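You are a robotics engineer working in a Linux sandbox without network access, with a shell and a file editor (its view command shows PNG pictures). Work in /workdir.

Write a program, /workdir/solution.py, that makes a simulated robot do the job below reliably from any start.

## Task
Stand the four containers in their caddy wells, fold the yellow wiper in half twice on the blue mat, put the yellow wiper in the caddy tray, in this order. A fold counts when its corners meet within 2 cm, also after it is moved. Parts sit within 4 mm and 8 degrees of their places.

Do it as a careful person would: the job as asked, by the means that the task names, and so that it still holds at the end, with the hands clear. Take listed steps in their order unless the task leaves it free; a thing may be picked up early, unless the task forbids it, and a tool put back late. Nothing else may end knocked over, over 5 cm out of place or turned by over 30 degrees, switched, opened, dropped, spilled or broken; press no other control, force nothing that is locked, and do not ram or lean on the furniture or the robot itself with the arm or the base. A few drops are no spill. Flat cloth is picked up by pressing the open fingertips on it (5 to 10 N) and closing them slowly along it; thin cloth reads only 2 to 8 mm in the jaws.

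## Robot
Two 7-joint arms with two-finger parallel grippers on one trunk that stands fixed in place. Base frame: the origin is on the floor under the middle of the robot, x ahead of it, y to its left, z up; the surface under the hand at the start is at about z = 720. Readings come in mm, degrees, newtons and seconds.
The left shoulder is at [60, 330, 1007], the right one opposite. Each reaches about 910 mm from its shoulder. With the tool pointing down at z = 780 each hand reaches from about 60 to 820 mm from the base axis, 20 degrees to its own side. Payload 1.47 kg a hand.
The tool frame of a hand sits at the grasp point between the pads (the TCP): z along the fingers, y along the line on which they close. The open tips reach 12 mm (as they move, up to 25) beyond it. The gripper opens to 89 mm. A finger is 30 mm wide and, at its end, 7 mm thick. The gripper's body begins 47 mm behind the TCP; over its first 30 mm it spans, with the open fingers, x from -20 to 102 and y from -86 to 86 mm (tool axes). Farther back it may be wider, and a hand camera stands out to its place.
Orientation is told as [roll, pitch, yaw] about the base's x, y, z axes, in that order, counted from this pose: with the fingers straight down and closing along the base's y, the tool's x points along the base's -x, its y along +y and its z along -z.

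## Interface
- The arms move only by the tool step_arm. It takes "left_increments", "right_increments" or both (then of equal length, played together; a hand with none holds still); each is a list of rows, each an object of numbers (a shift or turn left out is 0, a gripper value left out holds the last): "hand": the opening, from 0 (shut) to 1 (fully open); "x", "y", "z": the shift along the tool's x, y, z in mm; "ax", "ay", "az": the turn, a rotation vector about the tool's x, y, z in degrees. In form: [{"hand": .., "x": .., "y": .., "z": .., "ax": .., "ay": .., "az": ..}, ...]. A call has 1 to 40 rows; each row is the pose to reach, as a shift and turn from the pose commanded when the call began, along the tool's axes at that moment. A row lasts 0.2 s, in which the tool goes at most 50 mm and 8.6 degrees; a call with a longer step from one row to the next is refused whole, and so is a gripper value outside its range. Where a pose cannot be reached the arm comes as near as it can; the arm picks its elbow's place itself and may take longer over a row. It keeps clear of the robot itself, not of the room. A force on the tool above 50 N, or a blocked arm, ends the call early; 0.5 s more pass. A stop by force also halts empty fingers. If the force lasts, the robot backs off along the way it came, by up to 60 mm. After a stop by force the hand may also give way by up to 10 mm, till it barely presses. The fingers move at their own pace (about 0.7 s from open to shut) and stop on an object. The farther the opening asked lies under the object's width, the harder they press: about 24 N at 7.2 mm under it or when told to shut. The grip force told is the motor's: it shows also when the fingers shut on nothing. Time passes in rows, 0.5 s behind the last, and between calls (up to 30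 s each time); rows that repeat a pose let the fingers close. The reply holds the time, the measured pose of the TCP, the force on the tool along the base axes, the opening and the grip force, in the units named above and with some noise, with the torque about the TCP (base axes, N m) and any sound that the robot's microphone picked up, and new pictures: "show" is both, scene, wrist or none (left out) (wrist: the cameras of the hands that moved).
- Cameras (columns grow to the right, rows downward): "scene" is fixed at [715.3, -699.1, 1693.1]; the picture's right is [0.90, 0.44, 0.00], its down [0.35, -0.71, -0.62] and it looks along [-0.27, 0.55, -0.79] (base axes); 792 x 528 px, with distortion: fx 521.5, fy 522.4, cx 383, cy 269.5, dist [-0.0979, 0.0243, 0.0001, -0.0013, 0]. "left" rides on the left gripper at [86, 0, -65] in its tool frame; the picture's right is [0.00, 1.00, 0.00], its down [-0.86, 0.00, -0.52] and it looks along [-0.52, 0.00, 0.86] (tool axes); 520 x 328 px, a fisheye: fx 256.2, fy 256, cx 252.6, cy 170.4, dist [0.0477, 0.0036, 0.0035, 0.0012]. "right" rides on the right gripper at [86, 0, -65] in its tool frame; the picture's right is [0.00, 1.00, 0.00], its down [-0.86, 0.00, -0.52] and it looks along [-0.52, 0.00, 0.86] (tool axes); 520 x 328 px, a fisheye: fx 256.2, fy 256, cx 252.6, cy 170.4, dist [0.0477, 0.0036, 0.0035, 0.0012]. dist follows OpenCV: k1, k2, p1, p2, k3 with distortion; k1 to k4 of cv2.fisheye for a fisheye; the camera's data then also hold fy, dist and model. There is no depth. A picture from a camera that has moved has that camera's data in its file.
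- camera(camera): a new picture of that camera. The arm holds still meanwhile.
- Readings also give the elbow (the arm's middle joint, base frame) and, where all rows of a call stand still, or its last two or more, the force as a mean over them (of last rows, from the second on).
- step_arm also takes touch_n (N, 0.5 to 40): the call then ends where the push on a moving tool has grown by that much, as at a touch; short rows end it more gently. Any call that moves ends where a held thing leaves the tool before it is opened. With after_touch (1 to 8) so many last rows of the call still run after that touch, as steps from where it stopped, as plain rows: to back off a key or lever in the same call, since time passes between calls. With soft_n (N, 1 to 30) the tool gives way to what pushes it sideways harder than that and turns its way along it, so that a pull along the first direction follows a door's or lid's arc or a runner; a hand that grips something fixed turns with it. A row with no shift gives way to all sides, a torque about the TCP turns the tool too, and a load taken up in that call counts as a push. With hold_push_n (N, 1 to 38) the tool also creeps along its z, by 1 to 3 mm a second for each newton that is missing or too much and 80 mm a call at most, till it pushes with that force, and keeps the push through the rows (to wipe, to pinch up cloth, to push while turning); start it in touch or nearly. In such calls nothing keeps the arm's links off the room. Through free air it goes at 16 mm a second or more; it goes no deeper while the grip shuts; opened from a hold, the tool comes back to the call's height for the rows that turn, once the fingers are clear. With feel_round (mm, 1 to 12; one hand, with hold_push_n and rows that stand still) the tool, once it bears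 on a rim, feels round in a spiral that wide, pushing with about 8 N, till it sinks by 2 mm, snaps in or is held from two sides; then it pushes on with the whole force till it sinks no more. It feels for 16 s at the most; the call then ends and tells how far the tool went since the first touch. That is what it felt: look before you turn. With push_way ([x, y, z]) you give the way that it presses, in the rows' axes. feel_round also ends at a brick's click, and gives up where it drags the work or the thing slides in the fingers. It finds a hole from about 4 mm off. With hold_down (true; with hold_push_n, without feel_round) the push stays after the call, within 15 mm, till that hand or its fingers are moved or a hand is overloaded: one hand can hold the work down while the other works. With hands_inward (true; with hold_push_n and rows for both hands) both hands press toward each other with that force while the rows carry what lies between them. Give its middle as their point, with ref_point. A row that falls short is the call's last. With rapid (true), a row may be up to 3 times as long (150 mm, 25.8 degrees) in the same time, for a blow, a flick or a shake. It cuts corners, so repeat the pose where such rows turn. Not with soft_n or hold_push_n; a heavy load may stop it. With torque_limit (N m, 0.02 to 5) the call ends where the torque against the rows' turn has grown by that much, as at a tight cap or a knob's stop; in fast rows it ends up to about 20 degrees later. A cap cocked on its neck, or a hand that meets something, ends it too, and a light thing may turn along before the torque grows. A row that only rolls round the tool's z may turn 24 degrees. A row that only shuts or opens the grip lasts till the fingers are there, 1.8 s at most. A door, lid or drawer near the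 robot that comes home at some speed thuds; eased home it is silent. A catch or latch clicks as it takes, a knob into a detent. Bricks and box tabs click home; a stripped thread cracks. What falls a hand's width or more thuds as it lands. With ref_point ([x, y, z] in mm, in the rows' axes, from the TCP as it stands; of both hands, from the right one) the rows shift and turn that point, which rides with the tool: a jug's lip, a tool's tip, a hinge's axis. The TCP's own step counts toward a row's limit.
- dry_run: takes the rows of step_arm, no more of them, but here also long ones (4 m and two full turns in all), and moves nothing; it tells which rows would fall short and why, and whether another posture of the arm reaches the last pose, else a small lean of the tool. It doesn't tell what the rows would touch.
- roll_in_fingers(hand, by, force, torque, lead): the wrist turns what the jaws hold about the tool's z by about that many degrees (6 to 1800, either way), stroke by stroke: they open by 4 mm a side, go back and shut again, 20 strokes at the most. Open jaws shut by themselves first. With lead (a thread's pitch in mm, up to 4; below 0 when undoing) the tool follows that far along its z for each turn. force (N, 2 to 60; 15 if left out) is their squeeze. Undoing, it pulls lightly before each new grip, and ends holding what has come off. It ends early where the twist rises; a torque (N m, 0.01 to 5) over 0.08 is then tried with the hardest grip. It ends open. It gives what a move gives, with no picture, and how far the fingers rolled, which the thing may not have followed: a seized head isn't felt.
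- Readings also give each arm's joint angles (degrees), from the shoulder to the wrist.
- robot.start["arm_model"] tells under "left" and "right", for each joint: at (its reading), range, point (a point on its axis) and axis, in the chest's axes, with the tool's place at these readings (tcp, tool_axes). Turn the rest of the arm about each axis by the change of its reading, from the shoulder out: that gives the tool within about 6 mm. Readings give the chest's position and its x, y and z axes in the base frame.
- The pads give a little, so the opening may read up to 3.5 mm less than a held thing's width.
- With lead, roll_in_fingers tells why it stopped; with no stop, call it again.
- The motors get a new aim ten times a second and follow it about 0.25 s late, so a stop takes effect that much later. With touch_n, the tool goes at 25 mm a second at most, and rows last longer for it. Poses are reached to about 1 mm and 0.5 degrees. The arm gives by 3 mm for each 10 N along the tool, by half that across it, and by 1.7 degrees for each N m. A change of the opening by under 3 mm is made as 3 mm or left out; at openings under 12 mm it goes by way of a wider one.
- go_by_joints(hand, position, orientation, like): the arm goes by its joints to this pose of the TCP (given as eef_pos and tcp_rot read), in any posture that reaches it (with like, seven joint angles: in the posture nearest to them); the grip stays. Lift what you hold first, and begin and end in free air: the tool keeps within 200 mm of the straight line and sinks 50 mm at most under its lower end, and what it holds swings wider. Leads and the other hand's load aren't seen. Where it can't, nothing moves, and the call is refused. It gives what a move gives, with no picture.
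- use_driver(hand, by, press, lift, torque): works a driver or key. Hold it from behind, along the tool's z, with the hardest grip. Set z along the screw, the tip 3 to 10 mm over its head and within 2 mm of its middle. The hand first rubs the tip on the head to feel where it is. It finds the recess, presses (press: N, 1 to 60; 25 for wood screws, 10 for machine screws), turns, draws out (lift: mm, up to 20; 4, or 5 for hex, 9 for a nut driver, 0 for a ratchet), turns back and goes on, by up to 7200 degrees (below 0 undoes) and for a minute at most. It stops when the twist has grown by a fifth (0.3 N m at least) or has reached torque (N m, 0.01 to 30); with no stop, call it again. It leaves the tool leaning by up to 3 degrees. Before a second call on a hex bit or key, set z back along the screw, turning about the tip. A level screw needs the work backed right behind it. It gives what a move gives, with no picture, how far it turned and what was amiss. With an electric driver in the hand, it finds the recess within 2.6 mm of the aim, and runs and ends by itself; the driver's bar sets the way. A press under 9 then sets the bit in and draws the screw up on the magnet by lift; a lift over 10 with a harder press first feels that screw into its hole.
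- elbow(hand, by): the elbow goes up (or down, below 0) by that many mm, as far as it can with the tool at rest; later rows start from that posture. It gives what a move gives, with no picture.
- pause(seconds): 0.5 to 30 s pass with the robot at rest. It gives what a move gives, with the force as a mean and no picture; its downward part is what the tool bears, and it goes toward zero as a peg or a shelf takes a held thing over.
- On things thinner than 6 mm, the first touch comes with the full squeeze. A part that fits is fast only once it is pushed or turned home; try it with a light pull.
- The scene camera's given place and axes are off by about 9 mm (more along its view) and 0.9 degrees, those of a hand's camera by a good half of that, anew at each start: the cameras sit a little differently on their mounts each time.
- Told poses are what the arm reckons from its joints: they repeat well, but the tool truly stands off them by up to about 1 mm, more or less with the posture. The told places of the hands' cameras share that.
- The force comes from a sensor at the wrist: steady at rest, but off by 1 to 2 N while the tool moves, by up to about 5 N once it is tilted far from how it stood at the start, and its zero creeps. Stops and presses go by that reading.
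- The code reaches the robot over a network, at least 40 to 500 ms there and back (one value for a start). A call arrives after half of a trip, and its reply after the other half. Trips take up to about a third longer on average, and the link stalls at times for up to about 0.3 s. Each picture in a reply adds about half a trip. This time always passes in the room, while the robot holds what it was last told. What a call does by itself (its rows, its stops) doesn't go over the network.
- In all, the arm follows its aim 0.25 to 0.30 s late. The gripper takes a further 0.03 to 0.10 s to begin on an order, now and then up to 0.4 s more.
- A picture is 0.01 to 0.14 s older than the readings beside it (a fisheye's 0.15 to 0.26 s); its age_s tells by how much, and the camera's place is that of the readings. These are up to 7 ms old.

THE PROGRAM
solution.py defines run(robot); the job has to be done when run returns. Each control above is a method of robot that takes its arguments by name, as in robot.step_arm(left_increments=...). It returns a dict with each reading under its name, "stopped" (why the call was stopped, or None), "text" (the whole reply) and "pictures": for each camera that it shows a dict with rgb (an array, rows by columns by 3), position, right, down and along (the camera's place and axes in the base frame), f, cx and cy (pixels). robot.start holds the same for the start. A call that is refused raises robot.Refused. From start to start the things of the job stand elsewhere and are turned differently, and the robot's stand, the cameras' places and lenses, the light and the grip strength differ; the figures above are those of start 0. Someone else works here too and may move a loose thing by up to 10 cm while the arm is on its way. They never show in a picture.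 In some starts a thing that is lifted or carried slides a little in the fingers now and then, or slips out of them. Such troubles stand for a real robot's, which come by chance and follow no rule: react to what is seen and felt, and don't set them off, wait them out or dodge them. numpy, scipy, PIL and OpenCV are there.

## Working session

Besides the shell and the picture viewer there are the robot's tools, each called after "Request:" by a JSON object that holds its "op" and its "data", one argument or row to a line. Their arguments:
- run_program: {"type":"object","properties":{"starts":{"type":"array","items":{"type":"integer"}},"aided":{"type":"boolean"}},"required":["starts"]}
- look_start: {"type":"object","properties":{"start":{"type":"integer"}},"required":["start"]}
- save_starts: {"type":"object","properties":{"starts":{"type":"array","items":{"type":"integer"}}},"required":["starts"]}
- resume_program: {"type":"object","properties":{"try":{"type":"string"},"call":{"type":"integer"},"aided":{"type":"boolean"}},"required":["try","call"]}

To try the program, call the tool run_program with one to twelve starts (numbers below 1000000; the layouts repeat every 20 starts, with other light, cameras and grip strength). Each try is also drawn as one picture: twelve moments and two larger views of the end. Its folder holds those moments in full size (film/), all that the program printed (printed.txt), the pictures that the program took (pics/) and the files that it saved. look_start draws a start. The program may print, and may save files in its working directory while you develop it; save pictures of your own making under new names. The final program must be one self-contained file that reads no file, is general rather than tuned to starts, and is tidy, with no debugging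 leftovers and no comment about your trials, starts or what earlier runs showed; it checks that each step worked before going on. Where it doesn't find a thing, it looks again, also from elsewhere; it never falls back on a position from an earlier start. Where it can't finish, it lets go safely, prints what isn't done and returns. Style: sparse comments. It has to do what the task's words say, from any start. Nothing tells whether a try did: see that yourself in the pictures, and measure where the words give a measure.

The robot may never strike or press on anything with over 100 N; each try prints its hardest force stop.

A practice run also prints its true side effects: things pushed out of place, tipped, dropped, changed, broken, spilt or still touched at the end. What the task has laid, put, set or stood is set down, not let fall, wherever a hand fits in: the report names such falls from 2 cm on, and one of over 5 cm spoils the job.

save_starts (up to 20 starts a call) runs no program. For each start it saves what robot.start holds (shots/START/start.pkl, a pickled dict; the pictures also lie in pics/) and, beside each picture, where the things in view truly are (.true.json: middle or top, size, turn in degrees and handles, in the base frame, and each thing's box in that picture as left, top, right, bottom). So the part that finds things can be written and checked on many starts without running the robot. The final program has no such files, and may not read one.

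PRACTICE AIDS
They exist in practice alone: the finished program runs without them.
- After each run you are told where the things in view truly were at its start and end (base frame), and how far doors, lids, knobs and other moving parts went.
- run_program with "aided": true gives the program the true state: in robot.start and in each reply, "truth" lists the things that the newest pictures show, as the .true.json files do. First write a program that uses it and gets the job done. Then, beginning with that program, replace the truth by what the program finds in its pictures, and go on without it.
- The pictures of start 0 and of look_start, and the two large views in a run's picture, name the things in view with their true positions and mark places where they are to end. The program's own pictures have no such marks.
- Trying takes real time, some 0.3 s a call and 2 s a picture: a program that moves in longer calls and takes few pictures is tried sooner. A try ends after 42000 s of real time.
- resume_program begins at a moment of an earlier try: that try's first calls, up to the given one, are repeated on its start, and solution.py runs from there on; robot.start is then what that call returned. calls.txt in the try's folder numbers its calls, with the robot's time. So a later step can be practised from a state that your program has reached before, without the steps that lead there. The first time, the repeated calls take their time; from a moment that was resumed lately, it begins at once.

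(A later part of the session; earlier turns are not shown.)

```bash
cd /workdir; sed -n 300,540p src/p3_bench.py
```

```text
                corners = first, Pose(*via, last.z, first.yaw + turn * (last.yaw - first.yaw)), last
                poses = np.vstack([np.linspace(a, b, 16) for a, b in zip(corners, corners[1:])])
                if reachable(hand, corners[1], 4) and self.bench.clearance(
                        poses, 2 * container.radius, obstacles, container).min() > np.clip(tight - 2, 3, 14):
                    return corners
        raise Trouble(f"there is no clear way for the {container.name}")

    def carry(self, hand, container, goal, heights):
        way = self.route(hand, container, goal, heights)
        note("  route", np.round(way).tolist())  #D
        for pose, speed in zip(way, (80, 160, 160)):
            self.arms.go({hand: pose}, speed=speed)
            self.bench.standing[container] = np.array(pose[:2])
            if not self.holds(hand, container) or pose is way[0] and self.sag(hand, container) > 12:
                raise Trouble(f"the {container.name} slipped")

    def free_spot(self, hand, container):
        """A clear place on the mat, near the hand, where the right hand can take the container."""
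        bench, here = self.bench, np.array(self.arms.pose(hand)[:2])
        obstacles = bench.obstacles(container)
        spots = plane_grid([bench.middle, 0], (165, 330), 15.0).reshape(-1, 2)
        room = norm(spots[:, None] - obstacles[:, :2]).min(1) - container.radius
        room[bench.in_tray(spots)] = 0
        cost = norm(spots - here) + 0.5 * spots[:, 1] + 8 * np.maximum(70 - room, 0)
        for k in np.argsort(cost):
            taken = self.best_grasp("right", container, spots[k], 270) if room[k] > 20 else None
            if taken and taken[1] > 15 and reach_margin("right", taken[0]._replace(z=TRAVEL_Z)) > 30:
                put = self.best_grasp(hand, container, spots[k], self.arms.pose(hand).yaw)
                if put and put[1] > 15:
                    return put[0]
        raise Trouble("there is no free place on the mat")

    def let_go(self, hand, container):
        self.arms.grip([hand], self.opening(container) - 8)
        self.arms.rise([hand], TRAVEL_Z, speed=150)

    def set_down(self, hand, container, spare=0.0):
        goal = self.free_spot(hand, container)
        self.carry(hand, container, goal, MAT_Z + spare + np.array([18, 62, 160]))
        if self.arms.pose(hand).z > goal.z + 50:
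            self.arms.move({hand: goal._replace(z=goal.z + 45)}, speed=100)
        touched = self.arms.feel_down(hand, goal.z - 8, 3)
        note("  set", touched, self.arms.pose(hand).z - goal.z, self.arms.read(hand, "force"))  #D
        self.let_go(hand, container)

    def seat_pose(self, container):
        bench = self.bench
        poses = [Pose(*bench.well(container), CADDY_FLOOR + container.grasp, bench.caddy[2] + yaw) for yaw in (270, 90)]
        gaps = bench.clearance(poses, self.opening(container) - 8, bench.obstacles(container))
        return poses[int(gaps[0] < min(gaps[1], 8))]

    def check_caddy(self, view):
        caddy, share = fit_caddy([view], self.bench.caddy)
        note("  caddy", caddy - self.bench.caddy, share)  #D
        if share < 0.25:
            caddy, share = find_caddy(view, self.bench.caddy[:2], 110)
        moved = share >= 0.3 and norm(caddy[:2] - self.bench.caddy[:2]) + 2.5 * abs(caddy[2] - self.bench.caddy[2]) > 2
        if moved:
            self.bench.caddy = caddy
        return moved

    def insert(self, container):
        """Lower the held container into its well; tells whether it went down to the floor."""
        arms = self.arms
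        for _ in range(3):
            seat = self.seat_pose(container)
            self.carry("right", container, seat, WELL_TOP + np.array([32, 140]))
            if self.sag("right", container) > 4:
                return False
            arms.go({"right": seat._replace(z=seat.z + 55)}, speed=100, rest=2)
            if not self.check_caddy(self.bench.look("right")):
                break
        arms.feel_down("right", seat.z + 36, 3, 25)
        arms.move({"right": seat._replace(z=arms.pose("right").z)})
        touched = arms.move({"right": seat._replace(z=seat.z - 5)}, speed=14, touch_n=4)
        note("  down", bool(touched), np.array(arms.pose("right")) - seat, arms.read("right", "force"))  #D
        for radius in (4, 8, None):
            if not self.holds("right", container):
                raise Trouble(f"the {container.name} slipped")
            short = arms.pose("right").z - seat.z
            if short < 14 or short - self.sag("right", container) < 14:
                return True
            if radius:
                arms.send({"right": [{"z": 0.0}] * 2}, hold_push_n=8, feel_round=radius)
                note("  feel", np.array(arms.pose("right")) - seat, arms.state["text"][-300:])  #D
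        return False

    def raising(self, container, middle, angle):
        """Poses that take a lying container with a slanted hand, turn it upright and set it down."""
        ground = self.bench.ground(middle)
        length = min(0.57 * container.height, 62) + 31 - container.radius
        take = Pose(*(middle + heading(angle) * (length - container.height / 2)), ground + 31, angle, 45)
        high = take._replace(z=ground + length + 30)
        return [take, high, high._replace(pitch=0), high._replace(pitch=-45), take._replace(z=ground + length, pitch=-45)]

    def can_raise(self, hand, container, middle, angle):
        bench, poses = self.bench, self.raising(container, middle, angle)
        return (not bench.in_tray(middle, -60) and bench.on_mat(np.array(poses[0][:2]), 45)
                and all(reachable(hand, p, 30, 125) for p in poses + [poses[0]._replace(z=TRAVEL_Z)])
                and bench.clearance(poses, JAW_SPAN, bench.obstacles(container)).min() > 15)

    def look_at_lying(self, container):
        """The hand that reaches the lying container, and its grasp from above after a look from there."""
        bench = self.bench
        for _ in range(3):
            middle, angle = bench.lying[container]
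            options = [(h, within_reach(h, Pose(*middle, bench.ground(middle) + 28, angle + turn), 178))
                       for h in HANDS for turn in (0, 180)]
            options = [(h, p._replace(z=p.z + 0.4 * norm(p[4:]))) for h, p in options if reachable(h, p, 0) and norm(p[4:]) < 17]
            if not options:
                break
            gaps = bench.clearance([p for _, p in options], self.opening(container), bench.obstacles(container))
            ease = [0.02 * reach_margin(h, p) - abs(p.roll) - 0.3 * abs(p.pitch) for h, p in options]
            hand, grasp = options[np.argmax(np.minimum(gaps, 15) + ease)]
            self.arms.park([OTHER[hand]])
            view = bench.look_from({hand: within_reach(hand, grasp._replace(z=TRAVEL_Z))})[hand]
            if not bench.note_lying(view, container, middle, 120):
                break
            seen, heads = bench.lying[container]
            if norm(seen - middle) < 15 and abs(wrap(heads - angle)) < 15:
                return hand, Pose(*(grasp[:2] + seen - middle), grasp.z, grasp.yaw + wrap(heads - angle), *grasp[4:])
        raise Trouble(f"the {container.name} cannot be taken where it lies")

    def take_lying(self, hand, container, grasp):
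        self.arms.go({hand: within_reach(hand, grasp._replace(z=TRAVEL_Z))}, opening=self.opening(container))
        self.arms.go({hand: grasp._replace(z=grasp.z + 70)}, speed=120)
        self.arms.feel_down(hand, grasp.z, 5, 25)
        self.arms.grip([hand], 2 * container.radius - 9)
        if not self.holds(hand, container):
            raise Trouble(f"the {container.name} is not in the fingers")

    def lay_for_raising(self, hand, container, grasp):
        """Move a lying container to where a slanted hand has room for it."""
        bench = self.bench
        middle, angle = bench.lying[container]
        spots = plane_grid([bench.middle, 0], (150, 510), 30.0).reshape(-1, 2)
        spots = spots[norm(spots[:, None] - bench.obstacles(container)[:, :2]).min(1) > 95]
        for spot, heads in itertools.product(spots[np.argsort(norm(spots - middle))], (90, 270, 135, 225, 180)):
            goal = Pose(*spot, grasp.z + MAT_Z - bench.ground(middle), grasp.yaw + heads - angle, *grasp[4:])
            if (reachable(hand, goal) and reachable(hand, goal._replace(z=TRAVEL_Z), 25)
                    and self.can_raise(hand, container, spot, heads)):
                break
        else:
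            raise Trouble(f"there is no room to stand the {container.name} up")
        self.take_lying(hand, container, grasp)
        for pose in (self.arms.pose(hand)._replace(z=TRAVEL_Z), goal._replace(z=TRAVEL_Z), goal._replace(z=goal.z + 25)):
            self.arms.go({hand: within_reach(hand, pose, 170)}, speed=130)
        self.arms.feel_down(hand, goal.z - 3, 3)
        self.let_go(hand, container)
        bench.lying[container] = spot, heads

    def stand_up(self, container):
        bench, arms = self.bench, self.arms
        for _ in range(3):
            hand, grasp = self.look_at_lying(container)
            hands = [h for h in (hand, *HANDS) if self.can_raise(h, container, *bench.lying[container])]
            if hands:
                break
            self.lay_for_raising(hand, container, grasp)
        else:
            raise Trouble(f"the {container.name} cannot be stood up")
        hand = hands[0]
        take, *turn, put = self.raising(container, *bench.lying[container])
        arms.park([OTHER[hand]])
        self.take_lying(hand, container, take)
        for pose in turn:
            arms.go({hand: pose}, speed=80)
        arms.feel_down(hand, put.z - 10, 3)
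        arms.grip([hand], self.opening(container))
        arms.move({hand: Pose(*(put[:2] - 60 * heading(put.yaw)), put.z + 60, *put[3:])}, speed=80)
        arms.park([hand])
        del bench.lying[container]
        bench.standing[container] = put[:2] + (31 - container.radius) * heading(put.yaw)

    def stand(self, container):
        bench = self.bench
        if self.choose_hand(container)[1] == "left":
            self.pick("left", container)
            self.set_down("left", container)
        self.pick("right", container)
        if not self.insert(container):
            self.gripped = self.bands("right", container)
            self.set_down("right", container, 30)
            raise Trouble(f"the {container.name} did not go into its well")
        self.let_go("right", container)
        bench.standing.pop(container)
        bench.seated.add(container)

    def confirm(self):
        """Look at the wells, from a second side too where a container does not show."""
        bench = self.bench
        doubtful = set(bench.seated)
        for spot, yaw in (((0, 10), 270), ((20, -40), 90), ((190, 0), 180)):
            if doubtful:
                pose = view_pose(bench.caddy[:2] + turned(spot, bench.caddy[2]), 370, yaw, 15)
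                view = bench.look_from({"right": pose})["right"]
                self.check_caddy(view)
                doubtful = {c for c in doubtful if not self.is_seated(view, c)}
        bench.seated -= doubtful

    def empty_hands(self):
        """Set down what a hand still holds, where it is, and come clear."""
        arms = self.arms
        for hand in HANDS:
            if arms.width(hand) > 15 and arms.read(hand, "gripper_force") > 5:
                arms.feel_down(hand, MAT_Z + 28, 3, 25)
            arms.grip([hand], min(arms.width(hand) + 18, JAW_SPAN))
        arms.rise(HANDS, TRAVEL_Z, speed=100)

    def run(self):
        bench, tries = self.bench, self.tries
        while True:
            left = [c for c in CONTAINERS if c not in bench.seated and tries[c] < CONTAINER_TRIES]
            if not left:
                self.confirm()
                self.lost = {c for c in CONTAINERS if c not in bench.seated and tries[c] < CONTAINER_TRIES}
                if not self.lost:
                    return
                continue
            container = left[0]
            try:
                for container in [c for c in left if c in self.lost]:
                    self.search(container)
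                    self.lost.remove(container)
                container = max(left, key=self.urgency)
                note("STAND", container.name, self.arms.state["t"])  #D
                if container in bench.lying:
                    self.stand_up(container)
                if container in bench.standing:
                    self.stand(container)
                tries[container] += 1
            except Trouble as trouble:
                note("TROUBLE", str(trouble)[:90], np.array(self.arms.pose("left")), np.array(self.arms.pose("right")), self.arms.state["t"])  #D
                tries[container] += 1
                self.lost.add(container)
                self.empty_hands()
```

```bash
cd /workdir; sed -n 1,330p src/p4_cloth.py
```

```text
# ---------------------------------------------------------------- the wiper

PINCH_OPENING, WIDE_OPENING = 44.0, 80.0
HANG_HEIGHT, BUNDLE_RADIUS = 312.0, 56.0
SPREAD_ROUNDS, FOLD_TRIES = 24, 14
# What the jaws read on a ridge of one layer and of two.
ONE_LAYER, TWO_LAYERS = (1.95, 4.2), (3.3, 8.6)

# The fingertips of both hands, on a line that runs from the right to the left one. `left` and `right` are the yaws
# counted from that line, so that 0 and 180 have the cameras face each other; `lean` tips the fingers across the line
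# and `splay` toward each other.
Pair = namedtuple("Pair", "x y line gap height left right lean splay", defaults=(0.0, 0.0))

# A place to take the wiper: `out` points away from the cloth, `belief` is how likely it is one of its own corners.
Hold = namedtuple("Hold", "tip out depth belief")


def pair_poses(pair):
    poses = {}
    for hand in HANDS:
        out = SIDE[hand] * heading(pair.line)
        upright = over_mat(pair[:2] + pair.gap / 2 * out, pair.height, pair.line + getattr(pair, hand))
        poses[hand] = tilted(upright, pair.lean * heading(pair.line - 90) - pair.splay * out)
    return poses


def pair_of(left, right):
    middle, across = (fingertips(left) + fingertips(right)) / 2, (fingertips(left) - fingertips(right))[:2]
    line = wrap(bearing(across) - 90) + 90
    return Pair(*middle[:2], line, norm(across), middle[2] - MAT_Z, left.yaw - line, right.yaw - line)


def shifted(pair, ahead, **changes):
    """The pair, moved across its line."""
    x, y = np.array(pair[:2]) + ahead * heading(pair.line - 90)
    return pair._replace(x=x, y=y, **changes)


def splay_for(gap):
    return 0.3 * max(236 - gap, 0)


def hands_apart(poses):
    """Whether two upright hands, each taken as four discs, keep clear of each other and of the other arm."""
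    for hand, other in itertools.permutations(HANDS):
        arm = np.linspace(SHOULDER[other][:2], poses[other][:2], 20)
        if norm(arm - poses[hand][:2]).min() < 0.6 * (arm_span(other, poses[other]) - 350):
            return False
    centres, radii = np.array([(0, 0), (-68, 0), (0, 62), (0, -62)]), np.array([60, 44, 30, 30])
    left, right = (pose[:2] + turned(centres, pose.yaw) for pose in poses.values())
    return (norm(left[:, None] - right) > radii[:, None] + radii).all()


class Wiper:
    """Looks at the wiper and handles it with one hand or both."""

    def __init__(self, bench):
        self.bench, self.arms = bench, bench.arms
        self.spot = bench.heap.mean(0) if len(bench.heap) else np.array([bench.middle, 0.0])
        self.near_edge = bench.middle - MAT_DEPTH / 2
        bench.heap = np.zeros((0, 2))

    @property
    def lane(self):
        """The y at which the open wiper lies clear of the caddy."""
        return max(0.0, self.bench.obstacles()[:, 1].max() + 224)

    def look(self, hands=HANDS):
        """The wiper's outline, from over its middle."""
        elsewhere = [np.array([self.bench.middle - 30, y]) for y in (-250, 300, 30)]
        for attempt in range(7):
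            options = [(h, view_pose(self.spot, 400 + 10 * attempt, yaw)) for h in hands for yaw in (180, 150, 210)]
            hand, pose = max(options, key=lambda o: min(reach_margin(*o), 40) - 0.1 * abs(o[1].yaw - 180) - SIDE[o[0]])
            self.make_room([OTHER[hand]], self.spot[1])
            view = self.bench.look_from({hand: within_reach(hand, pose)})[hand]
            try:
                outline = Outline(view, self.spot, self.near_edge, self.bench.ground(self.spot) + 2)
            except Trouble:
                if not elsewhere:
                    raise
                self.spot = elsewhere.pop()
                continue
            shift, self.spot = norm(outline.middle - self.spot), outline.middle
            show(outline)  #D
            if shift < 90 and (outline.whole or attempt > 2):
                return outline
        raise Trouble("the wiper cannot be seen whole")

    def make_room(self, hands, y):
        """Take these hands well to their own sides of y."""
        aside = {h: self.arms.pose(h)._replace(x=400, y=y + 350 * SIDE[h], z=980, pitch=0, roll=0) for h in hands
                 if SIDE[h] * (self.arms.pose(h).y - y) < 330}
        self.arms.rise(aside, TRAVEL_Z)
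        if aside:
            self.arms.move({h: p._replace(yaw=azimuth(h, p) + 180 + np.clip(wrist_turn(h, p), -110, 110))
                            for h, p in aside.items()}, speed=240)

    def held(self, hand):
        return 0.7 < self.arms.width(hand) < 16

    def can_touch(self, hand, pose, opening=PINCH_OPENING):
        bench = self.bench
        return (reachable(hand, pose, 8, 150) and pose.x > self.near_edge + 8
                and bench.clearance([pose], opening, bench.obstacles())[0] > 4)

    def can_take(self, pair):
        return all(self.can_touch(h, pose) for h, pose in pair_poses(pair).items())

    def reach_down(self, poses, opening, travel=TRAVEL_Z):
        """Bring the fingertips to poses just over the wiper, from above."""
        arms = self.arms
        over = {h: p._replace(z=travel) for h, p in poses.items()}
        if len(poses) == 2:
            pair = pair_of(*over.values())
            over = pair_poses(pair._replace(gap=max(pair.gap, 250)))
        arms.rise(poses, travel)
        arms.raise_elbows()
        arms.go({h: within_reach(h, p) for h, p in over.items()}, opening=opening, speed=240)
        arms.raise_elbows()
        arms.go({h: p._replace(z=p.z + 45) for h, p in poses.items()})
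        arms.go(poses, speed=90)

    def press(self, hands, push):
        """Close the fingers slowly, pressing them down with this force."""
        arms, options = self.arms, {"hold_push_n": push} if push else {}
        for _ in range(3):
            start = max(arms.width(h) for h in hands)
            ramp = np.r_[[start] * 4, np.arange(start - 7, 13, -7), 0]
            if not arms.send({h: [{"hand": min(float(w) / JAW_SPAN, 1.0)} for w in ramp] for h in hands}, **options):
                break
        if min(arms.read(h, "gripper_force") for h in hands) < 12:
            arms.grip(hands, 0)
        note("  press", {h: (arms.width(h), float(arms.pose(h).z)) for h in hands})  #D

    def pinch(self, poses, opening=PINCH_OPENING, push=8):
        self.reach_down(poses, opening)
        self.press(poses, push)
        if not all(self.held(h) for h in poses):
            raise Trouble("the fingers gathered no cloth")

    def reads(self, hands, widths):
        return all(widths[0] < self.arms.width(h) < widths[1] for h in hands)

    def unpinch(self, hands, opening=PINCH_OPENING):
        """Open the fingers while pressing them down, which draws the ridge flat again."""
        ramp = np.r_[np.arange(14, opening, 7), opening + 5, opening + 5] / JAW_SPAN
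        self.arms.send({h: [{"hand": min(float(w), 1.0)} for w in ramp] for h in hands}, hold_push_n=7)
        for z in (765, 790):
            self.arms.rise(hands, z)

    def draw(self, hand, poses, speed=80.0):
        """Move one hand through these poses, holding the wiper."""
        for pose in poses:
            self.arms.go({hand: within_reach(hand, pose)}, speed=speed)
            if not self.held(hand):
                raise Trouble("the wiper slipped out")

    def pair(self):
        return pair_of(*(self.arms.pose(h) for h in HANDS))

    def sweep(self, pairs, speed=110.0, hands=HANDS):
        """Move the hands through these places, holding the wiper."""
        tracks = {h: [] for h in hands}
        for a, b in zip(np.array(pairs), np.array(pairs[1:])):
            way = Pair(*(b - a))
            turn = max(abs(way.line + way.left), abs(way.line + way.right), abs(way.line)) + norm(way[-2:])
            steps = int(np.ceil(max(norm([way.x, way.y, way.gap, way.height]) / (0.2 * speed), turn / 6, 1)))
            for share in np.linspace(0, 1, steps + 1)[1:]:
                for hand in hands:
                    tracks[hand].append(within_reach(hand, pair_poses(Pair(*(a + (b - a) * share)))[hand]))
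        self.spot = np.array(pairs[-1][:2])
        if self.arms.play(tracks) or not all(self.held(h) for h in hands):
            raise Trouble("the wiper slipped out")
        if any(norm(self.arms.read(h, "eef_pos") - tracks[h][-1][:3]) > 14 for h in hands):
            raise Trouble("the hands fell short")

    def over_the_edge(self, hang, low):
        """The way down in front of the bench and back over its edge, which wipes out hems and pleats."""
        back = hang._replace(x=self.near_edge - 45, line=90, lean=-22)
        return [back, back._replace(height=low), shifted(back, 150, height=min(low, 70))]

    def release(self, hands, opening=22.0):
        self.arms.grip(hands, opening)
        self.arms.rise(hands, TRAVEL_Z)

    def let_go(self):
        """Draw whatever is still held down onto the mat and open the hands."""
        arms = self.arms
        holding = [h for h in HANDS if self.held(h) and arms.pose(h).z > 790]
        free = [h for h in HANDS if h not in holding]
        if free:
            self.release(free, PINCH_OPENING)
        if holding:
            poses = {h: arms.pose(h) for h in holding}
            middle = np.mean([fingertips(p) for p in poses.values()], 0)
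            shift = np.array([min(self.bench.middle, 560), self.lane + 60]) - middle[:2]
            shift = shift * min(1, (middle[2] - MAT_Z) / max(norm(shift), 1))
            self.make_room(free, middle[1] + shift[1] / 2)
            arms.move({h: within_reach(h, Pose(*(p[:2] + shift), 765, *p[3:])) for h, p in poses.items()}, speed=110)
            self.spot = middle[:2] + shift / 2
            self.release(holding, PINCH_OPENING)
        arms.park(HANDS)


class Spreading:
    """Lays the wiper out hand over hand.

    Hung from one corner and any other place and then drawn onto the mat, it trails a neighbouring corner.
    The hand at the first corner keeps its hold while the other one takes that second corner.
    """

    def __init__(self, wiper):
        self.wiper, self.arms, self.bench = wiper, wiper.arms, wiper.bench
        self.chance = np.random.default_rng(0)
        self.holding = {}
        self.passes = 0
        self.crumpled = True

    @staticmethod
    def holds(outline):
        """The tips of the outline, and places along it that are no corner."""
        points = outline.points
        found = [Hold(c.tip, bearing(-c.legs.sum(0)), 18, c.quality + 0.4 * (c.tip[0] < points[:, 0].min() + 25))
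                 for c in outline.corners()]
        normals = bearing((np.roll(points, -20, 0) - np.roll(points, 20, 0)).T) - 90
        return found + [Hold(p, out, 24, 0.0) for p, out in zip(points[::30], normals[::30])
                        if outline.at(outline.depth, [p - 24 * heading(out)])[0] > 17]

    def grips(self, hand, hold):
        """The poses in which this hand can take a hold, with its camera over the cloth."""
        spot = hold.tip - hold.depth * heading(hold.out)
        poses = (wound(hand, over_mat(spot, 8, hold.out + turn)) for turn in (0, 20, -20, 40, -40))
        return (pose for pose in poses if self.wiper.can_touch(hand, pose) and self.has_room(hand, pose))

    def has_room(self, hand, pose):
        if not self.holding:
            return True
        held = self.arms.pose(OTHER[hand])
        span = np.subtract(pose[:2], held[:2])
        return norm(span) > 145 and SIDE[hand] * span[1] > 0 and hands_apart({hand: pose, OTHER[hand]: held})

    def first_holds(self, outline, known):
        """Hands and holds: those known to be good, then the sides of a crumpled wiper or the tips of any other."""
        def worth(hold):
            return (-np.sign(hold.belief) if self.crumpled else min(hold.belief, 0.9)) + 0.1 * self.chance.normal()

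        return [(hand, hold) for hold in [*known, *sorted(self.holds(outline), key=worth, reverse=True)] for hand in HANDS]

    def next_holds(self, outline, anchor):
        """The free hand and its holds, first the one that is most likely the corner next to the held one."""
        held = self.arms.pose(anchor)[:2]

        def worth(hold):
            distance = norm(hold.tip - held)
            return hold.belief - max(distance - 340, 0) / 80 - max(250 - distance, 0) / 300 + 0.04 * self.chance.normal()

        return [(OTHER[anchor], hold) for hold in sorted(self.holds(outline), key=worth, reverse=True)]

    def take(self, options):
        """Take the first hold within reach. Farther from the edge, the fingers get only the top one of several layers."""
        wiper = self.wiper
        hand, hold = next(((h, hold) for h, hold in options if any(self.grips(h, hold))), (None, None))
        if hand is None:
            raise Trouble("the wiper cannot be taken where it lies")
        note("  HOLD", hand, hold.tip, hold.out, float(hold.belief), "span", 0, "true", nearest_true(hold.tip))  #D
        if not self.holding:
            self.arms.park([OTHER[hand]])
        pose = next(self.grips(hand, hold))
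        wiper.reach_down({hand: pose}, PINCH_OPENING, 840 if self.holding else TRAVEL_Z)
        wiper.press([hand], 7)
        self.crumpled = False
        for depth in (hold.depth + 5, hold.depth + 28) if hold.belief or not wiper.held(hand) else ():
            deeper = Pose(*(hold.tip - depth * heading(hold.out)), *pose[2:])
            if wiper.reads([hand], ONE_LAYER) or not (wiper.can_touch(hand, deeper) and self.has_room(hand, deeper)):
                break
            wiper.unpinch([hand])
            self.arms.go({hand: deeper._replace(z=785)}, opening=PINCH_OPENING)
            self.arms.go({hand: deeper}, speed=90)
            wiper.press([hand], 7)
        if not wiper.held(hand):
            raise Trouble("the fingers gathered no cloth")
        belief = (hold.belief + 0.2) * (1 if wiper.reads([hand], ONE_LAYER) else 0.4)
        self.holding = {hand: belief, **{h: 0.5 * earlier for h, earlier in self.holding.items()}}

    def stretch(self, pair):
        """Draw the hands apart till the cloth between them is taut."""
        def pull():
            return (self.arms.read("right", "force") - self.arms.read("left", "force"))[:2] @ heading(pair.line) / 2
        slack = pull()
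        while pull() - slack < 0.9 and pair.gap < 385:
            wider = pair._replace(gap=pair.gap + (6 if 245 < pair.gap < 285 else 10))
            self.wiper.sweep([pair, wider], 60)
            pair = wider
        note("  stretch", pair.gap, pull(), slack)  #D
        return pair._replace(gap=pair.gap - 7)

    def hang(self):
        """Lift the wiper so that it hangs free, and taut where both hands hold it."""
        wiper = self.wiper
        hang = Pair(wiper.near_edge / 2 + 280, wiper.lane + 80, 90, 260, HANG_HEIGHT, 0, 180)
        newest = next(iter(self.holding))
        if len(self.holding) == 1:
            self.arms.park([OTHER[newest]])
            wiper.draw(newest, [self.arms.pose(newest)._replace(z=MAT_Z + 400), pair_poses(hang)[newest]], 150)
            return hang
        take = wiper.pair()
        gap, inward = take.gap - 15, getattr(hang, newest)
        high = take._replace(x=np.clip(take.x, 400, 560), height=190, gap=gap, splay=splay_for(gap))
        hang = hang._replace(gap=gap, splay=high.splay, **{newest: np.clip(getattr(take, newest), inward - 40, inward + 40)})
        wiper.sweep([take, take._replace(height=50, splay=high.splay), high, hang], 130)
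        return self.stretch(hang)

    def lay(self, hang, anchor):
        """Draw the hanging wiper over the bench's edge onto the mat."""
        wiper = self.wiper
        right = wiper.lane + (55 if anchor == "right" else max(140 - hang.gap, -85))
        start = hang._replace(y=right + hang.gap / 2, splay=splay_for(hang.gap))
        end = start._replace(x=min(wiper.near_edge + 325, 725 - np.clip(hang.gap - 280, 0, 70)), height=20)
        if "right" not in self.holding:
            start, end = start._replace(y=start.y - 270), end._replace(y=end.y - 40)
        self.arms.raise_elbows(self.holding)
        wiper.sweep([hang, *wiper.over_the_edge(start, 120), end], hands=self.holding)
        wiper.spot = np.array(shifted(end, -135)[:2])
        return end

    def put_down(self, hand, end):
        """Let go of a hold, brushing it outward so that it comes to lie flat."""
        self.arms.grip([hand], 11 + self.arms.width(hand))
```

```bash
cd /workdir; sed -n 330,630p src/p4_cloth.py; cat dev/dbg.py
```

```text
        self.arms.grip([hand], 11 + self.arms.width(hand))
        clear = pair_poses(shifted(end, 24, gap=end.gap + 48, height=12))[hand]
        self.arms.move({hand: within_reach(hand, clear)}, speed=40)
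        self.wiper.release([hand], 34)
        del self.holding[hand]

    def draw_aside(self, anchor):
        """Swing the trailing end toward the free hand, and leave the cloth slack."""
        side, tip = SIDE[anchor], fingertips(self.arms.pose(anchor))[:2]
        out, slack = (over_mat(tip + shift, 20, 180 - 125 * side) for shift in ((-15, 170 * side), (-27, 153 * side)))
        self.wiper.draw(anchor, [out, tilted(slack, (0, -22 * (anchor == "left")))])

    def look_beside(self, anchor):
        wiper, hand = self.wiper, OTHER[anchor]
        spot = np.array([max(wiper.near_edge + 160, 420), self.arms.pose(anchor).y - 240 * SIDE[anchor]])
        self.arms.raise_elbows()
        view = self.bench.look_from({hand: within_reach(hand, view_pose(spot, 400, 180))})[hand]
        outline = Outline(view, spot, wiper.near_edge)
        show(outline)  #D
        return outline

    @staticmethod
    def crossing(outline, length):
        """The pair at both sides of the wiper, this far from its near edge; None unless that edge lies whole."""
        tips = sorted((c.tip for c in outline.corners() if c.quality > 0.4), key=lambda tip: tip[0])[:2]
        if len(tips) < 2 or abs(norm(tips[0] - tips[1]) - CLOTH + 3) > 10:
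            return None
        ends = []
        for tip, way in zip(sorted(tips, key=lambda tip: -tip[1]), (-1, 1)):
            side = np.roll(outline.points, -norm(outline.points - tip).argmin(), 0)[::way]
            ends.append(side[np.argmax(norm(side - tip) > length - 1)])
        left, right = ends
        return Pair(*(left + right) / 2, bearing(left - right), norm(left - right) - 28, 8, 180, 180)

    def midline(self, outline):
        """The pair at both ends of the middle line, if the wiper lies flat to well beyond it."""
        take, beyond = (self.crossing(outline, length) for length in (CLOTH / 2, 205))
        if take: note("  midline?", self.crossing(outline, 1).gap + 28, take.gap + 28, beyond.gap + 28, np.array(take))  #D
        flat = take and all(CLOTH - short < pair.gap + 28 < CLOTH + 4 for pair, short in ((take, 18), (beyond, 23)))
        return take if flat and self.wiper.can_take(take) else None

    def hemline(self, outline):
        take = self.crossing(outline, CLOTH / 8)
        return take if take and take.gap > 235 and self.wiper.can_take(take) else None

    def turn_over(self, take):
        """Lift the wiper along its near edge, so that it hangs without pleats, and lay it out from there."""
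        wiper = self.wiper
        wiper.pinch(pair_poses(take))
        self.holding = dict.fromkeys(HANDS, 1.0)
        hang = take._replace(x=take.x + 40, line=90, gap=CLOTH - 30, height=275)
        wiper.sweep([wiper.pair(), take._replace(gap=hang.gap, height=50), hang])
        peek("turn hang")  #D
        self.lay(hang, "left")
        self.holding = {}
        wiper.release(HANDS, 34)

    def hand_over(self):
        """Lay the wiper out from the new hold, and keep only the better hold unless a whole edge has come to lie."""
        hang, anchor = self.hang(), max(self.holding, key=self.holding.get)
        peek("hang")  #D
        end = self.lay(hang, anchor)
        if len(self.holding) == 2:
            self.put_down(OTHER[anchor], end)
            if 215 < end.gap < 300 and self.hemline(self.look_beside(anchor)):
                self.put_down(anchor, end)
        if self.holding:
            self.draw_aside(anchor)

    def round(self, known):
        """Take a new hold and lay the wiper out again, unless it is ready to be folded."""
        if self.holding:
            self.passes += 1
            if self.passes > 6:
                raise Trouble("a pleat does not come out")
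            anchor, = self.holding
            outline = self.look_beside(anchor)
            note("  BULK", outline.depth.max())  #D
            if outline.depth.max() > BUNDLE_RADIUS:
                self.take(self.next_holds(outline, anchor))
            elif self.passes > 1 and self.wiper.reads([anchor], ONE_LAYER):
                # What is rolled up between two hands unrolls when it hangs from one.
                self.passes = 0
            else:
                raise Trouble("the wiper lies in a bundle")
        else:
            outline, self.passes = self.wiper.look(), 0
            if take := self.midline(outline):
                return take
            if take := self.hemline(outline):
                return self.turn_over(take)
            self.take(self.first_holds(outline, known))
        return self.hand_over()

    def run(self, known):
        """Spread the wiper, beginning with a known hold if there is one; gives the pair that takes it for the first fold."""
        self.holding = {}
        for count in range(SPREAD_ROUNDS):
            note("ROUND", count, "t", self.arms.state["t"], self.holding); time_up(self.arms.state["t"] + (0 if count else 150))  #D
            try:
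                if take := self.round([] if count else known):
                    return take
            except Trouble as trouble:
                note("TROUBLE", str(trouble), self.arms.state["t"]); dump(self.arms)  #D
                print(f"Taking the wiper anew, since {trouble}.")
                self.holding = {}
                self.wiper.let_go()
        raise Trouble("the wiper does not lie flat")


class Folding:
    """Folds the wiper in half by lifting it at both ends of the fold line and laying the halves down together."""

    def __init__(self, wiper):
        self.wiper, self.arms = wiper, wiper.arms

    def gather(self, take, opening, push, widths):
        """Pinch the fold line, and again if a ridge has jammed in the fingers or lacks a layer."""
        wiper = self.wiper
        wiper.pinch(pair_poses(take), opening, push)
        for change in (-4, 2):
            if not wiper.reads(HANDS, widths):
                wiper.unpinch(HANDS, opening)
                wiper.pinch(pair_poses(take), opening + change, push)

    def first(self, take):
        """Leaves a strip that points away from the robot, with the fold on its right."""
        wiper = self.wiper
        self.gather(take, PINCH_OPENING, 8, (1.7, 3.8))
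        hang = take._replace(height=158, gap=CLOTH - 30)
        wiper.sweep([wiper.pair(), hang], 80)
        peek("fold hang")  #D
        radius, pivot = 228, max(wiper.lane - 20, wiper.near_edge - 320)
        high, low, _ = wiper.over_the_edge(hang._replace(y=pivot + radius), 55)
        arc = [Pair(*((low.x, pivot) + radius * heading(line)), line, *low[3:]) for line in np.linspace(90, 12, 14)]
        end = shifted(arc[-1], 50, height=12, lean=-25)
        wiper.sweep([hang, high, low], 120)
        wiper.sweep([*arc, end], 90)
        wiper.release(HANDS)
        wiper.spot = np.array(shifted(end, -62)[:2])

    def strip_middle(self):
        """The pair at both ends of the line across the strip's middle."""
        outline = self.wiper.look()
        middle, turn, size = outline.rectangle()
        flaw = np.abs((np.abs(turned(outline.points - middle, -turn)) - size / 2).max(1)).max()
        spans("strip flaw %.1f" % flaw, turn, None, False)  #D
        if np.any(np.abs(size - [CLOTH, CLOTH / 2 - 2]) > 8) or flaw > 8:
            raise Trouble("the first fold is uneven")
        return Pair(*(middle - 2 * heading(turn + 90)), turn + 90, 114, 3, 180, 0, splay=1)

    def second(self):
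        """Leaves a packet with the new fold on its far side. A wide pinch takes both layers alike."""
        wiper, take = self.wiper, self.strip_middle()
        self.gather(take, WIDE_OPENING, variant(), TWO_LAYERS)
        wiper.bench.look("left"); spans("pinched v%d" % _D["n"], take.line - 90, take[:2], False)  #D
        hang = take._replace(height=150, splay=4)
        high, low, _ = wiper.over_the_edge(hang._replace(y=wiper.lane + 40), 55)
        laid = [shifted(low, ahead, height=13, lean=-30) for ahead in (130, 260)]
        wiper.sweep([take, hang, high, low, shifted(low, 70), *laid], 80)
        wiper.release(HANDS)
        wiper.spot = np.array(shifted(laid[-1], -50)[:2])


class Packet:
    """The twice folded wiper. Its diagonal runs from the closed corner to the tip, where the four loose ones lie."""

    def __init__(self, wiper):
        self.wiper, self.arms, self.bench = wiper, wiper.arms, wiper.bench
        self.diagonal = 135.0
        self.outline = self.tip = self.stagger = None

    def is_square(self):
        self.outline = outline = self.wiper.look()
        _, turn, size = outline.rectangle()
        self.diagonal += wrap(turn + 45 - self.diagonal, 90)
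        self.tip = outline.tips(self.diagonal).mean(0)
        inside = self.tip - 30 * heading(self.diagonal)
        width = sum(np.median(outline.extent(inside, self.diagonal + way, [-6, 0, 6])) for way in (-45, 135))
        self.stagger = max(width - CLOTH / 2 + 4, 0)
        note("  PACKET size", size, "stagger", self.stagger, "heel", norm(np.subtract(*outline.tips(self.diagonal + 90))), "diagonal", self.diagonal, "true", stack3(self))  #D
        return np.all(np.abs(size - CLOTH / 2) < 14)

    def at_tip(self, depth, height):
        return over_mat(self.tip - depth * heading(self.diagonal), height, self.diagonal)

    def measure(self, hand):
        """How far the corners are fanned out, seen from above, and how far one stands up, seen from low down."""
        bench, out, ground = self.bench, heading(self.diagonal), self.bench.ground(self.tip) + 1
        self.wiper.make_room([OTHER[hand]], self.tip[1])
        above, low = (bench.look_from({hand: within_reach(hand, pose)}, rise=False)[hand] for pose in
                      (view_pose(self.tip - 15 * out, 175, self.diagonal), view_pose(self.tip - 165 * out, 80, self.diagonal, -25)))
        self.arms.rise([hand], 800)
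        tips = Outline(above, self.tip, self.wiper.near_edge, ground).tips(self.diagonal)
        self.tip = tips.mean(0)
        seen = Outline(low, self.tip, self.wiper.near_edge, ground).extent(low.origin[:2], self.diagonal, np.arange(-24, 25, 2)).max()
        curl = (1 - ((tips - low.origin[:2]) @ out).max() / seen) * (low.origin[2] - ground)
        note("  MEASURE v%d fan" % _D["n"], norm(tips[0] - tips[1]), "curl", curl, "true", stack3(self))  #D
        return max(norm(tips[0] - tips[1]), self.stagger), max(curl, 0)

    def smooth(self):
        """Stroke corners that stand up down toward the tip."""
        for depth, height, speed in ((36, 50, 200), (36, 11, 90), (8, 8, 40)):
            self.arms.go({"left": self.at_tip(depth, height)._replace(yaw=self.diagonal + 90)}, speed=speed, opening=0)
        self.arms.send({"left": [{"z": 0.0}] * 8}, hold_push_n=1.8)
        self.arms.rise(["left"], 800)

    def tidy(self):
        """Bring the four corners together; tells whether they meet."""
        fan, curl = self.measure("left")
        for limit in (6, 10):
            if curl > limit and fan < 16:
                self.smooth()
                fan, curl = self.measure("left")
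        return np.hypot(fan, curl) < 19

    def store(self):
        """Draw the wiper by its closed corner low over the rim into the tray; tells whether it lies there folded."""
        wiper, bench = self.wiper, self.bench
        spot = self.outline.tips(self.diagonal + 180).mean(0) + 13 * heading(self.diagonal)
        wiper.make_room(["left"], spot[1])
        wiper.pinch({"right": over_mat(spot, 6, self.diagonal)}, 70, 4)
        wiper.draw("right", [over_mat(spot, 30, self.diagonal)], 50)
        for goal in bench.caddy[:2] + turned([(-45, 190), (-40, -20), (-10, -58), (36, -72)], bench.caddy[2]):
            way, track = bearing(spot - goal), []
            spots = np.linspace(spot, goal, int(norm(goal - spot) / 14) + 2)
            for spot in spots[1:]:
                self.diagonal += np.degrees(norm(spots[1] - spots[0]) / 125) * np.sin(np.radians(way - self.diagonal))
                track.append(within_reach("right", tilted(over_mat(spot, 36, self.diagonal), (12, 0)), 180))
            wiper.spot = spot + 85 * heading(self.diagonal)
            if self.arms.play({"right": track}) or not wiper.held("right"):
                raise Trouble("the wiper slipped out")
        wiper.draw("right", [track[-1]._replace(z=track[-1].z - 24)], 40)
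        wiper.release(["right"], 40)
        return self.is_square() and bench.in_tray(self.outline.points, -4).all() and np.hypot(*self.measure("right")) < 19


def fold_and_store(bench):
    """Tells whether the wiper lies folded in the tray; a fold that has not come out is shaken open and made again."""
    wiper = Wiper(bench)
    spreading, folding, loose = Spreading(wiper), Folding(wiper), []
    for _ in range(FOLD_TRIES):
        try:
            take = spreading.run(loose)
            note("FLAT", wiper.arms.state["t"])  #D
            folding.first(take)
            folding.second()
            packet = Packet(wiper)
            if packet.is_square() and packet.tidy() and packet.is_square() and packet.store() and go_on():
                return True
            note("REDO", wiper.arms.state["t"])  #D
            loose = [Hold(packet.tip, packet.diagonal, 44, 0.5)]
        except Trouble as trouble:
            note("TROUBLE", str(trouble), wiper.arms.state["t"]); dump(wiper.arms)  #D
            print(f"Trying again, since {trouble}.")
            loose = []
            wiper.let_go()
    return False


# ---------------------------------------------------------------- the job

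def do_job(bench, to_do):
    """Work off the steps in their order, striking each from the list once it is seen to be done."""
    for shift in (0, 70, -40, 130):
        try:
            bench.survey(shift)
            break
        except Trouble as trouble:
            print(f"Looking again, since {trouble}.")
    else:
        raise Trouble("the mat and the caddy were not found")
    containers = Containers(bench)
    containers.run()
    save_bench(bench); note("CLOTH", len(bench.seated), bench.arms.state["t"], bench.middle, bench.caddy)  #D
    for container in bench.seated:
        del to_do[container]
    if len(bench.seated) == len(CONTAINERS) and fold_and_store(bench):
        del to_do["wiper"]
        containers.confirm()
        to_do.update({c: f"the {c.name} has left its well" for c in CONTAINERS if c not in bench.seated})


def run(robot):
    bench = Bench(robot)
    to_do = {c: f"the {c.name} does not stand in its well" for c in CONTAINERS}
    to_do["wiper"] = "the wiper does not lie folded in the tray"
    try:
        do_job(bench, to_do)
    except (Trouble, robot.Refused) as trouble:
        print(f"Giving up, since {trouble}.")
        Containers(bench).empty_hands()
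    bench.arms.park(HANDS)
    note("RESULT", not to_do, bench.arms.state["t"])  #D
    print("Not done: " + "; ".join(to_do.values()) + "." if to_do else "Done.")


import pickle, time
np.set_printoptions(precision=1, suppress=True, linewidth=200)
_log = open("log.txt", "w")
_D = dict(n=0, truth={}, t0=time.time())
def note(*a):
    print(*[("%.2f" % x if isinstance(x, (float, np.floating)) else x) for x in a], file=_log, flush=True)
def keep(hand, reply, mount):
    _D["n"] += 1
    for t in reply.get("truth") or []:
        _D["truth"][t["name"]] = t
    pickle.dump((reply["pictures"][hand], mount, reply.get("truth")), open("v%03d_%s.pkl" % (_D["n"], hand), "wb"))
def off(c, spot):
    t = _D["truth"].get(c.name)
    return "v%d" % _D["n"], (np.round(spot - t["centre"][:2], 1).tolist() if t else None)
def corners_true():
    t = _D["truth"].get("yellow wiper")
    return np.array(t["own_corners"]) if t else None
def tell(tag):
    C = corners_true()
    if C is not None:
        note("  T", tag, str(C.astype(int).tolist()).replace(" ", ""), "d", str(np.r_[norm(C - np.roll(C, -1, 0)), norm(C[:2] - C[2:])].round().astype(int).tolist()).replace(" ", ""), _D["truth"]["yellow wiper"]["lies_open"])
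def peek(tag):
    if _D.get("aided"):
        r = _D["robot"].camera(camera="scene")
        for t in r.get("truth") or []:
            _D["truth"][t["name"]] = t
        tell(tag)
_look = Bench.look
def _look2(self, hand):
    _D["robot"], _D["aided"] = self.robot, "truth" in self.robot.start
    _D["view"] = _look(self, hand)
    return _D["view"]
Bench.look = _look2
def show(o):
    import sys; tag = sys._getframe(2).f_code.co_name; tag = sys._getframe(3).f_code.co_name if tag == 'look' else tag
    v = _D["view"]; c = o.middle; H = 225
    im = np.ascontiguousarray(v.sample(v.rgb, lift(plane_grid(c, H, 1.0), 722))[::-1, ::-1, ::-1]).astype(np.uint8)
    px = lambda p: (int(round(H - (p[1] - c[1]))), int(round(H - (p[0] - c[0]))))
    for k in o.corners():
        cv2.putText(im, "%d" % (k.quality * 100), px(k.tip - 16 * k.legs.sum(0) + [-5, 10]), 0, .5, (255, 255, 255), 1)
    C = corners_true()
    for i, p in enumerate(C if C is not None else []):
        cv2.circle(im, px(p), 2, (0, 0, 255), -1); cv2.putText(im, str(i), px(p + [3, -3, 0]), 0, .5, (0, 0, 255), 1)
    cv2.putText(im, "v%d %s (%d,%d)" % (_D["n"], tag, *c), (3, 16), 0, .55, (0, 255, 0), 2)
    cv2.imwrite("c%03d.png" % _D["n"], im)
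    tell("v%d %s" % (_D["n"], tag))
def save_bench(b):
    pickle.dump((b.mounts, b.middle, b.caddy, b.heap), open("bench.pkl", "wb"))
def load_bench(robot, path):
    b = Bench(robot)
    b.arms.state = robot.pause(seconds=0.5)
    b.mounts, b.middle, b.caddy, b.heap = pickle.load(open(path, "rb"))
    b.seated = set(CONTAINERS)
    _D["robot"], _D["aided"] = robot, "truth" in robot.start
    return b
def pairs_true(tag):
    C = corners_true()
    if C is not None:
        note("  P", tag, {"%d%d" % (i, j): (C[i] - C[j]).astype(int).tolist() for i in range(4) for j in range(i) if norm(C[i] - C[j]) < 70})
def dump(arms, tag=""):
    note("  DUMP", tag, arms.state["stopped"], [l for l in arms.state["text"].split("\n") if not l.startswith(("left_", "right_", "chest", "t:", "left joints", "right joints"))])
    for h in HANDS:
        note("    ", h, np.array(arms.pose(h)), arms.read(h, "joint angles"), arms.read(h, "elbow"), arms.width(h))
def pick_case(cases, first):
    import os
    case = cases[int(os.path.basename(os.getcwd())[:3]) - first]
    note("case", case)
    return case
def short(arms):
    for l in arms.state["text"].split("\n"):
        if "out of reach" in l or "left the tool" in l or "blocked" in l:
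            note("  SHORT", l.replace("out of reach, approached as far as the arm can", "")[:150], [np.round(arms.pose(h)).astype(int).tolist() for h in HANDS], "t", arms.state["t"])
def stack_true(p):
    C = corners_true()
    return None if C is None else (turned(C[:, :2] - p.tip, -p.diagonal).T.round().astype(int).tolist(), round(true_gap()))
def true_gap():
    C = corners_true()
    return norm(C[:, None] - C).max()
def closeups(p):
    if not p.bench.in_tray(p.middle, -60) and p.fan < 50 and np.all(np.abs(p.size - 148) < 28):
        for d in (-130, 0, 130):
            p.arms.move({"right": within_reach("right", view_pose(p.tip + d * heading(p.diagonal), 165, p.diagonal + 90))}, rest=2, speed=240)
            p.bench.look("right")
        note("  closeups", _D["n"] - 2)
def my_start():
    import os
    return int(os.getcwd().split("start")[-1])
def stack3(p):
    C = corners_true()
    if C is None: return None
    d = C - C.mean(0)
    return np.vstack([turned(d[:, :2], -p.diagonal).T, C[:, 2] - 720]).round().astype(int).tolist(), round(true_gap())
def nearest_true(tip):
    C = corners_true()
    if C is None: return None
    d = norm(C[:, :2] - tip)
    return int(d.argmin()), np.sort(d)[:2].round().tolist()
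def along_true(tip, turn):
    C = corners_true()
    return None if C is None else ((C[:, :2] - tip) @ heading(turn)).round().tolist()
def spans(tag, turn, centre=None, look=True):
    if not _D.get("aided"): return
    if look and tag != "strip":
        for t in _D["robot"].camera(camera="scene").get("truth") or []: _D["truth"][t["name"]] = t
    C = corners_true(); L = turned(C[:, :2] - (C[:, :2].mean(0) if centre is None else centre), -turn)
    note("  LOCAL", tag, str(np.c_[L, C[:, 2] - 720].round().astype(int).tolist()).replace(" ", ""))
def variant():
    _D["folds"] = _D.get("folds", 0) + 1
    v = VARIANTS[(_D["folds"] + my_start()) % len(VARIANTS)]
    note("VARIANT", v)
    return v
def go_on():
    note("PASSED", _D["folds"])
    return _D["folds"] >= FOLDS_WANTED
class TimeUp(Exception): pass
def time_up(t):
    if t > TIME_CAP: raise TimeUp()
FOLDS_WANTED, TIME_CAP, VARIANTS = 1, 1e9, [76]
```

```bash
cd /workdir; ls runs/138_start35 runs/138_start35/pics; cat runs/138_start35/log.txt; cat runs/138_start35/printed.txt; cat dev/L.py; cat dev/vm.py; ls shots | head -50; ls dev
```

```text
runs/138_start35:
calls.txt
film
film.png
log.txt
pics
printed.txt
solution.py
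v001_left.pkl
v002_right.pkl
v003_left.pkl
v004_right.pkl
v005_left.pkl
v006_right.pkl
v007_left.pkl
v008_right.pkl
v009_left.pkl
v010_right.pkl
v011_left.pkl
v012_right.pkl

runs/138_start35/pics:
000_left.json
000_left.png
000_right.json
000_right.png
000_scene.json
000_scene.png
007_left.json
007_left.png
008_right.json
008_right.png
012_left.json
012_left.png
013_right.json
013_right.png
015_left.json
015_left.png
016_right.json
016_right.png
020_left.json
020_left.png
021_right.json
021_right.png
024_left.json
024_left.png
026_right.json
026_right.png
028_left.json
028_left.png
029_right.json
029_right.png
RESULT False 35.50
wall 47.08
Looking again, since the caddy was not found.
Looking again, since the caddy was not found.
Looking again, since the caddy was not found.
Looking again, since the caddy was not found.
Giving up, since the mat and the caddy were not found.
Not done: the lens fluid vial does not stand in its well; the swab canister does not stand in its well; the duster can does not stand in its well; the rinse bottle does not stand in its well; the wiper does not lie folded in the tray.
import pickle,sys,time,glob
for f in sorted(glob.glob('/workdir/src/p*.py')): exec(open(f).read())
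np.set_printoptions(precision=2,suppress=True,linewidth=170)
def note(*a): pass
def VF(f):
    p,m,t=pickle.load(open(f,'rb'))
    return View(p,m),{x['name']:x for x in (t or [])}
def V(run,n):
    return VF(glob.glob('/workdir/runs/%s/v%03d_*.pkl'%(run if 'start' in run else run+'_*',n))[0])
import sys,glob,pickle,cv2,numpy as np
# vm.py run:n,n run:n ...
ims=[]
for a in sys.argv[1:]:
    r,ns=a.split(':')
    run=sorted(glob.glob('/workdir/runs/'+r+('' if 'start' in r else '_*')))[0]
    for n in ns.split(','):
        f=glob.glob(run+'/v%03d_*.pkl'%int(n))
        if not f: continue
        f=f[0]
        im=cv2.resize(pickle.load(open(f,'rb'))[0]['rgb'][...,::-1],(390,246),interpolation=cv2.INTER_AREA)
        cv2.putText(im,r+' '+f.split('/')[-1][:-4],(3,14),0,.5,(0,0,255),1); ims.append(im)
c=min(4,len(ims))
while len(ims)%c: ims.append(ims[0]*0)
cv2.imwrite('/workdir/dev/m.png',np.vstack([np.hstack(ims[i:i+c]) for i in range(0,len(ims),c)]))
0
1
10
11
12
13
14
15
16
17
18
19
2
3
4
5
6
7
8
9
L.py
cm.py
cu.py
dbg.py
e1.py
e10.py
e11.py
e12.py
e13.py
e14.py
e2.py
e3.py
e4.py
e5.py
e6.py
e7.py
e8.py
e9.py
edit.py
edit116.py
edit127.py
edit130.py
edit138.py
geo.py
hs.py
jw.py
lib0.py
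m.png
m1.py
m2.py
m3.py
m4.py
m5.py
m6.py
m7.py
m8.py
m9.py
mock.py
mont.py
p4_old.py
p4_v2.py
pick.py
pm.py
s1.py
sheet.py
sheet_left_0.png
sheet_left_10.png
sheet_right_0.png
sheet_right_10.png
sheet_scene_0.png
sheet_scene_12.png
sheet_scene_16.png
sheet_scene_4.png
sheet_scene_8.png
sm.py
src_112
src_115
src_116
src_123
src_127
src_137
sum.py
t1.py
t10.py
t11.py
t12.py
t2.py
t3.py
t4.py
t5.py
t6.py
t7.py
t8.py
t9.py
t_sag.py
tf.py
tp.py
tr.py
vb.py
vm.py
x1.py
x2.py
zm.py
```

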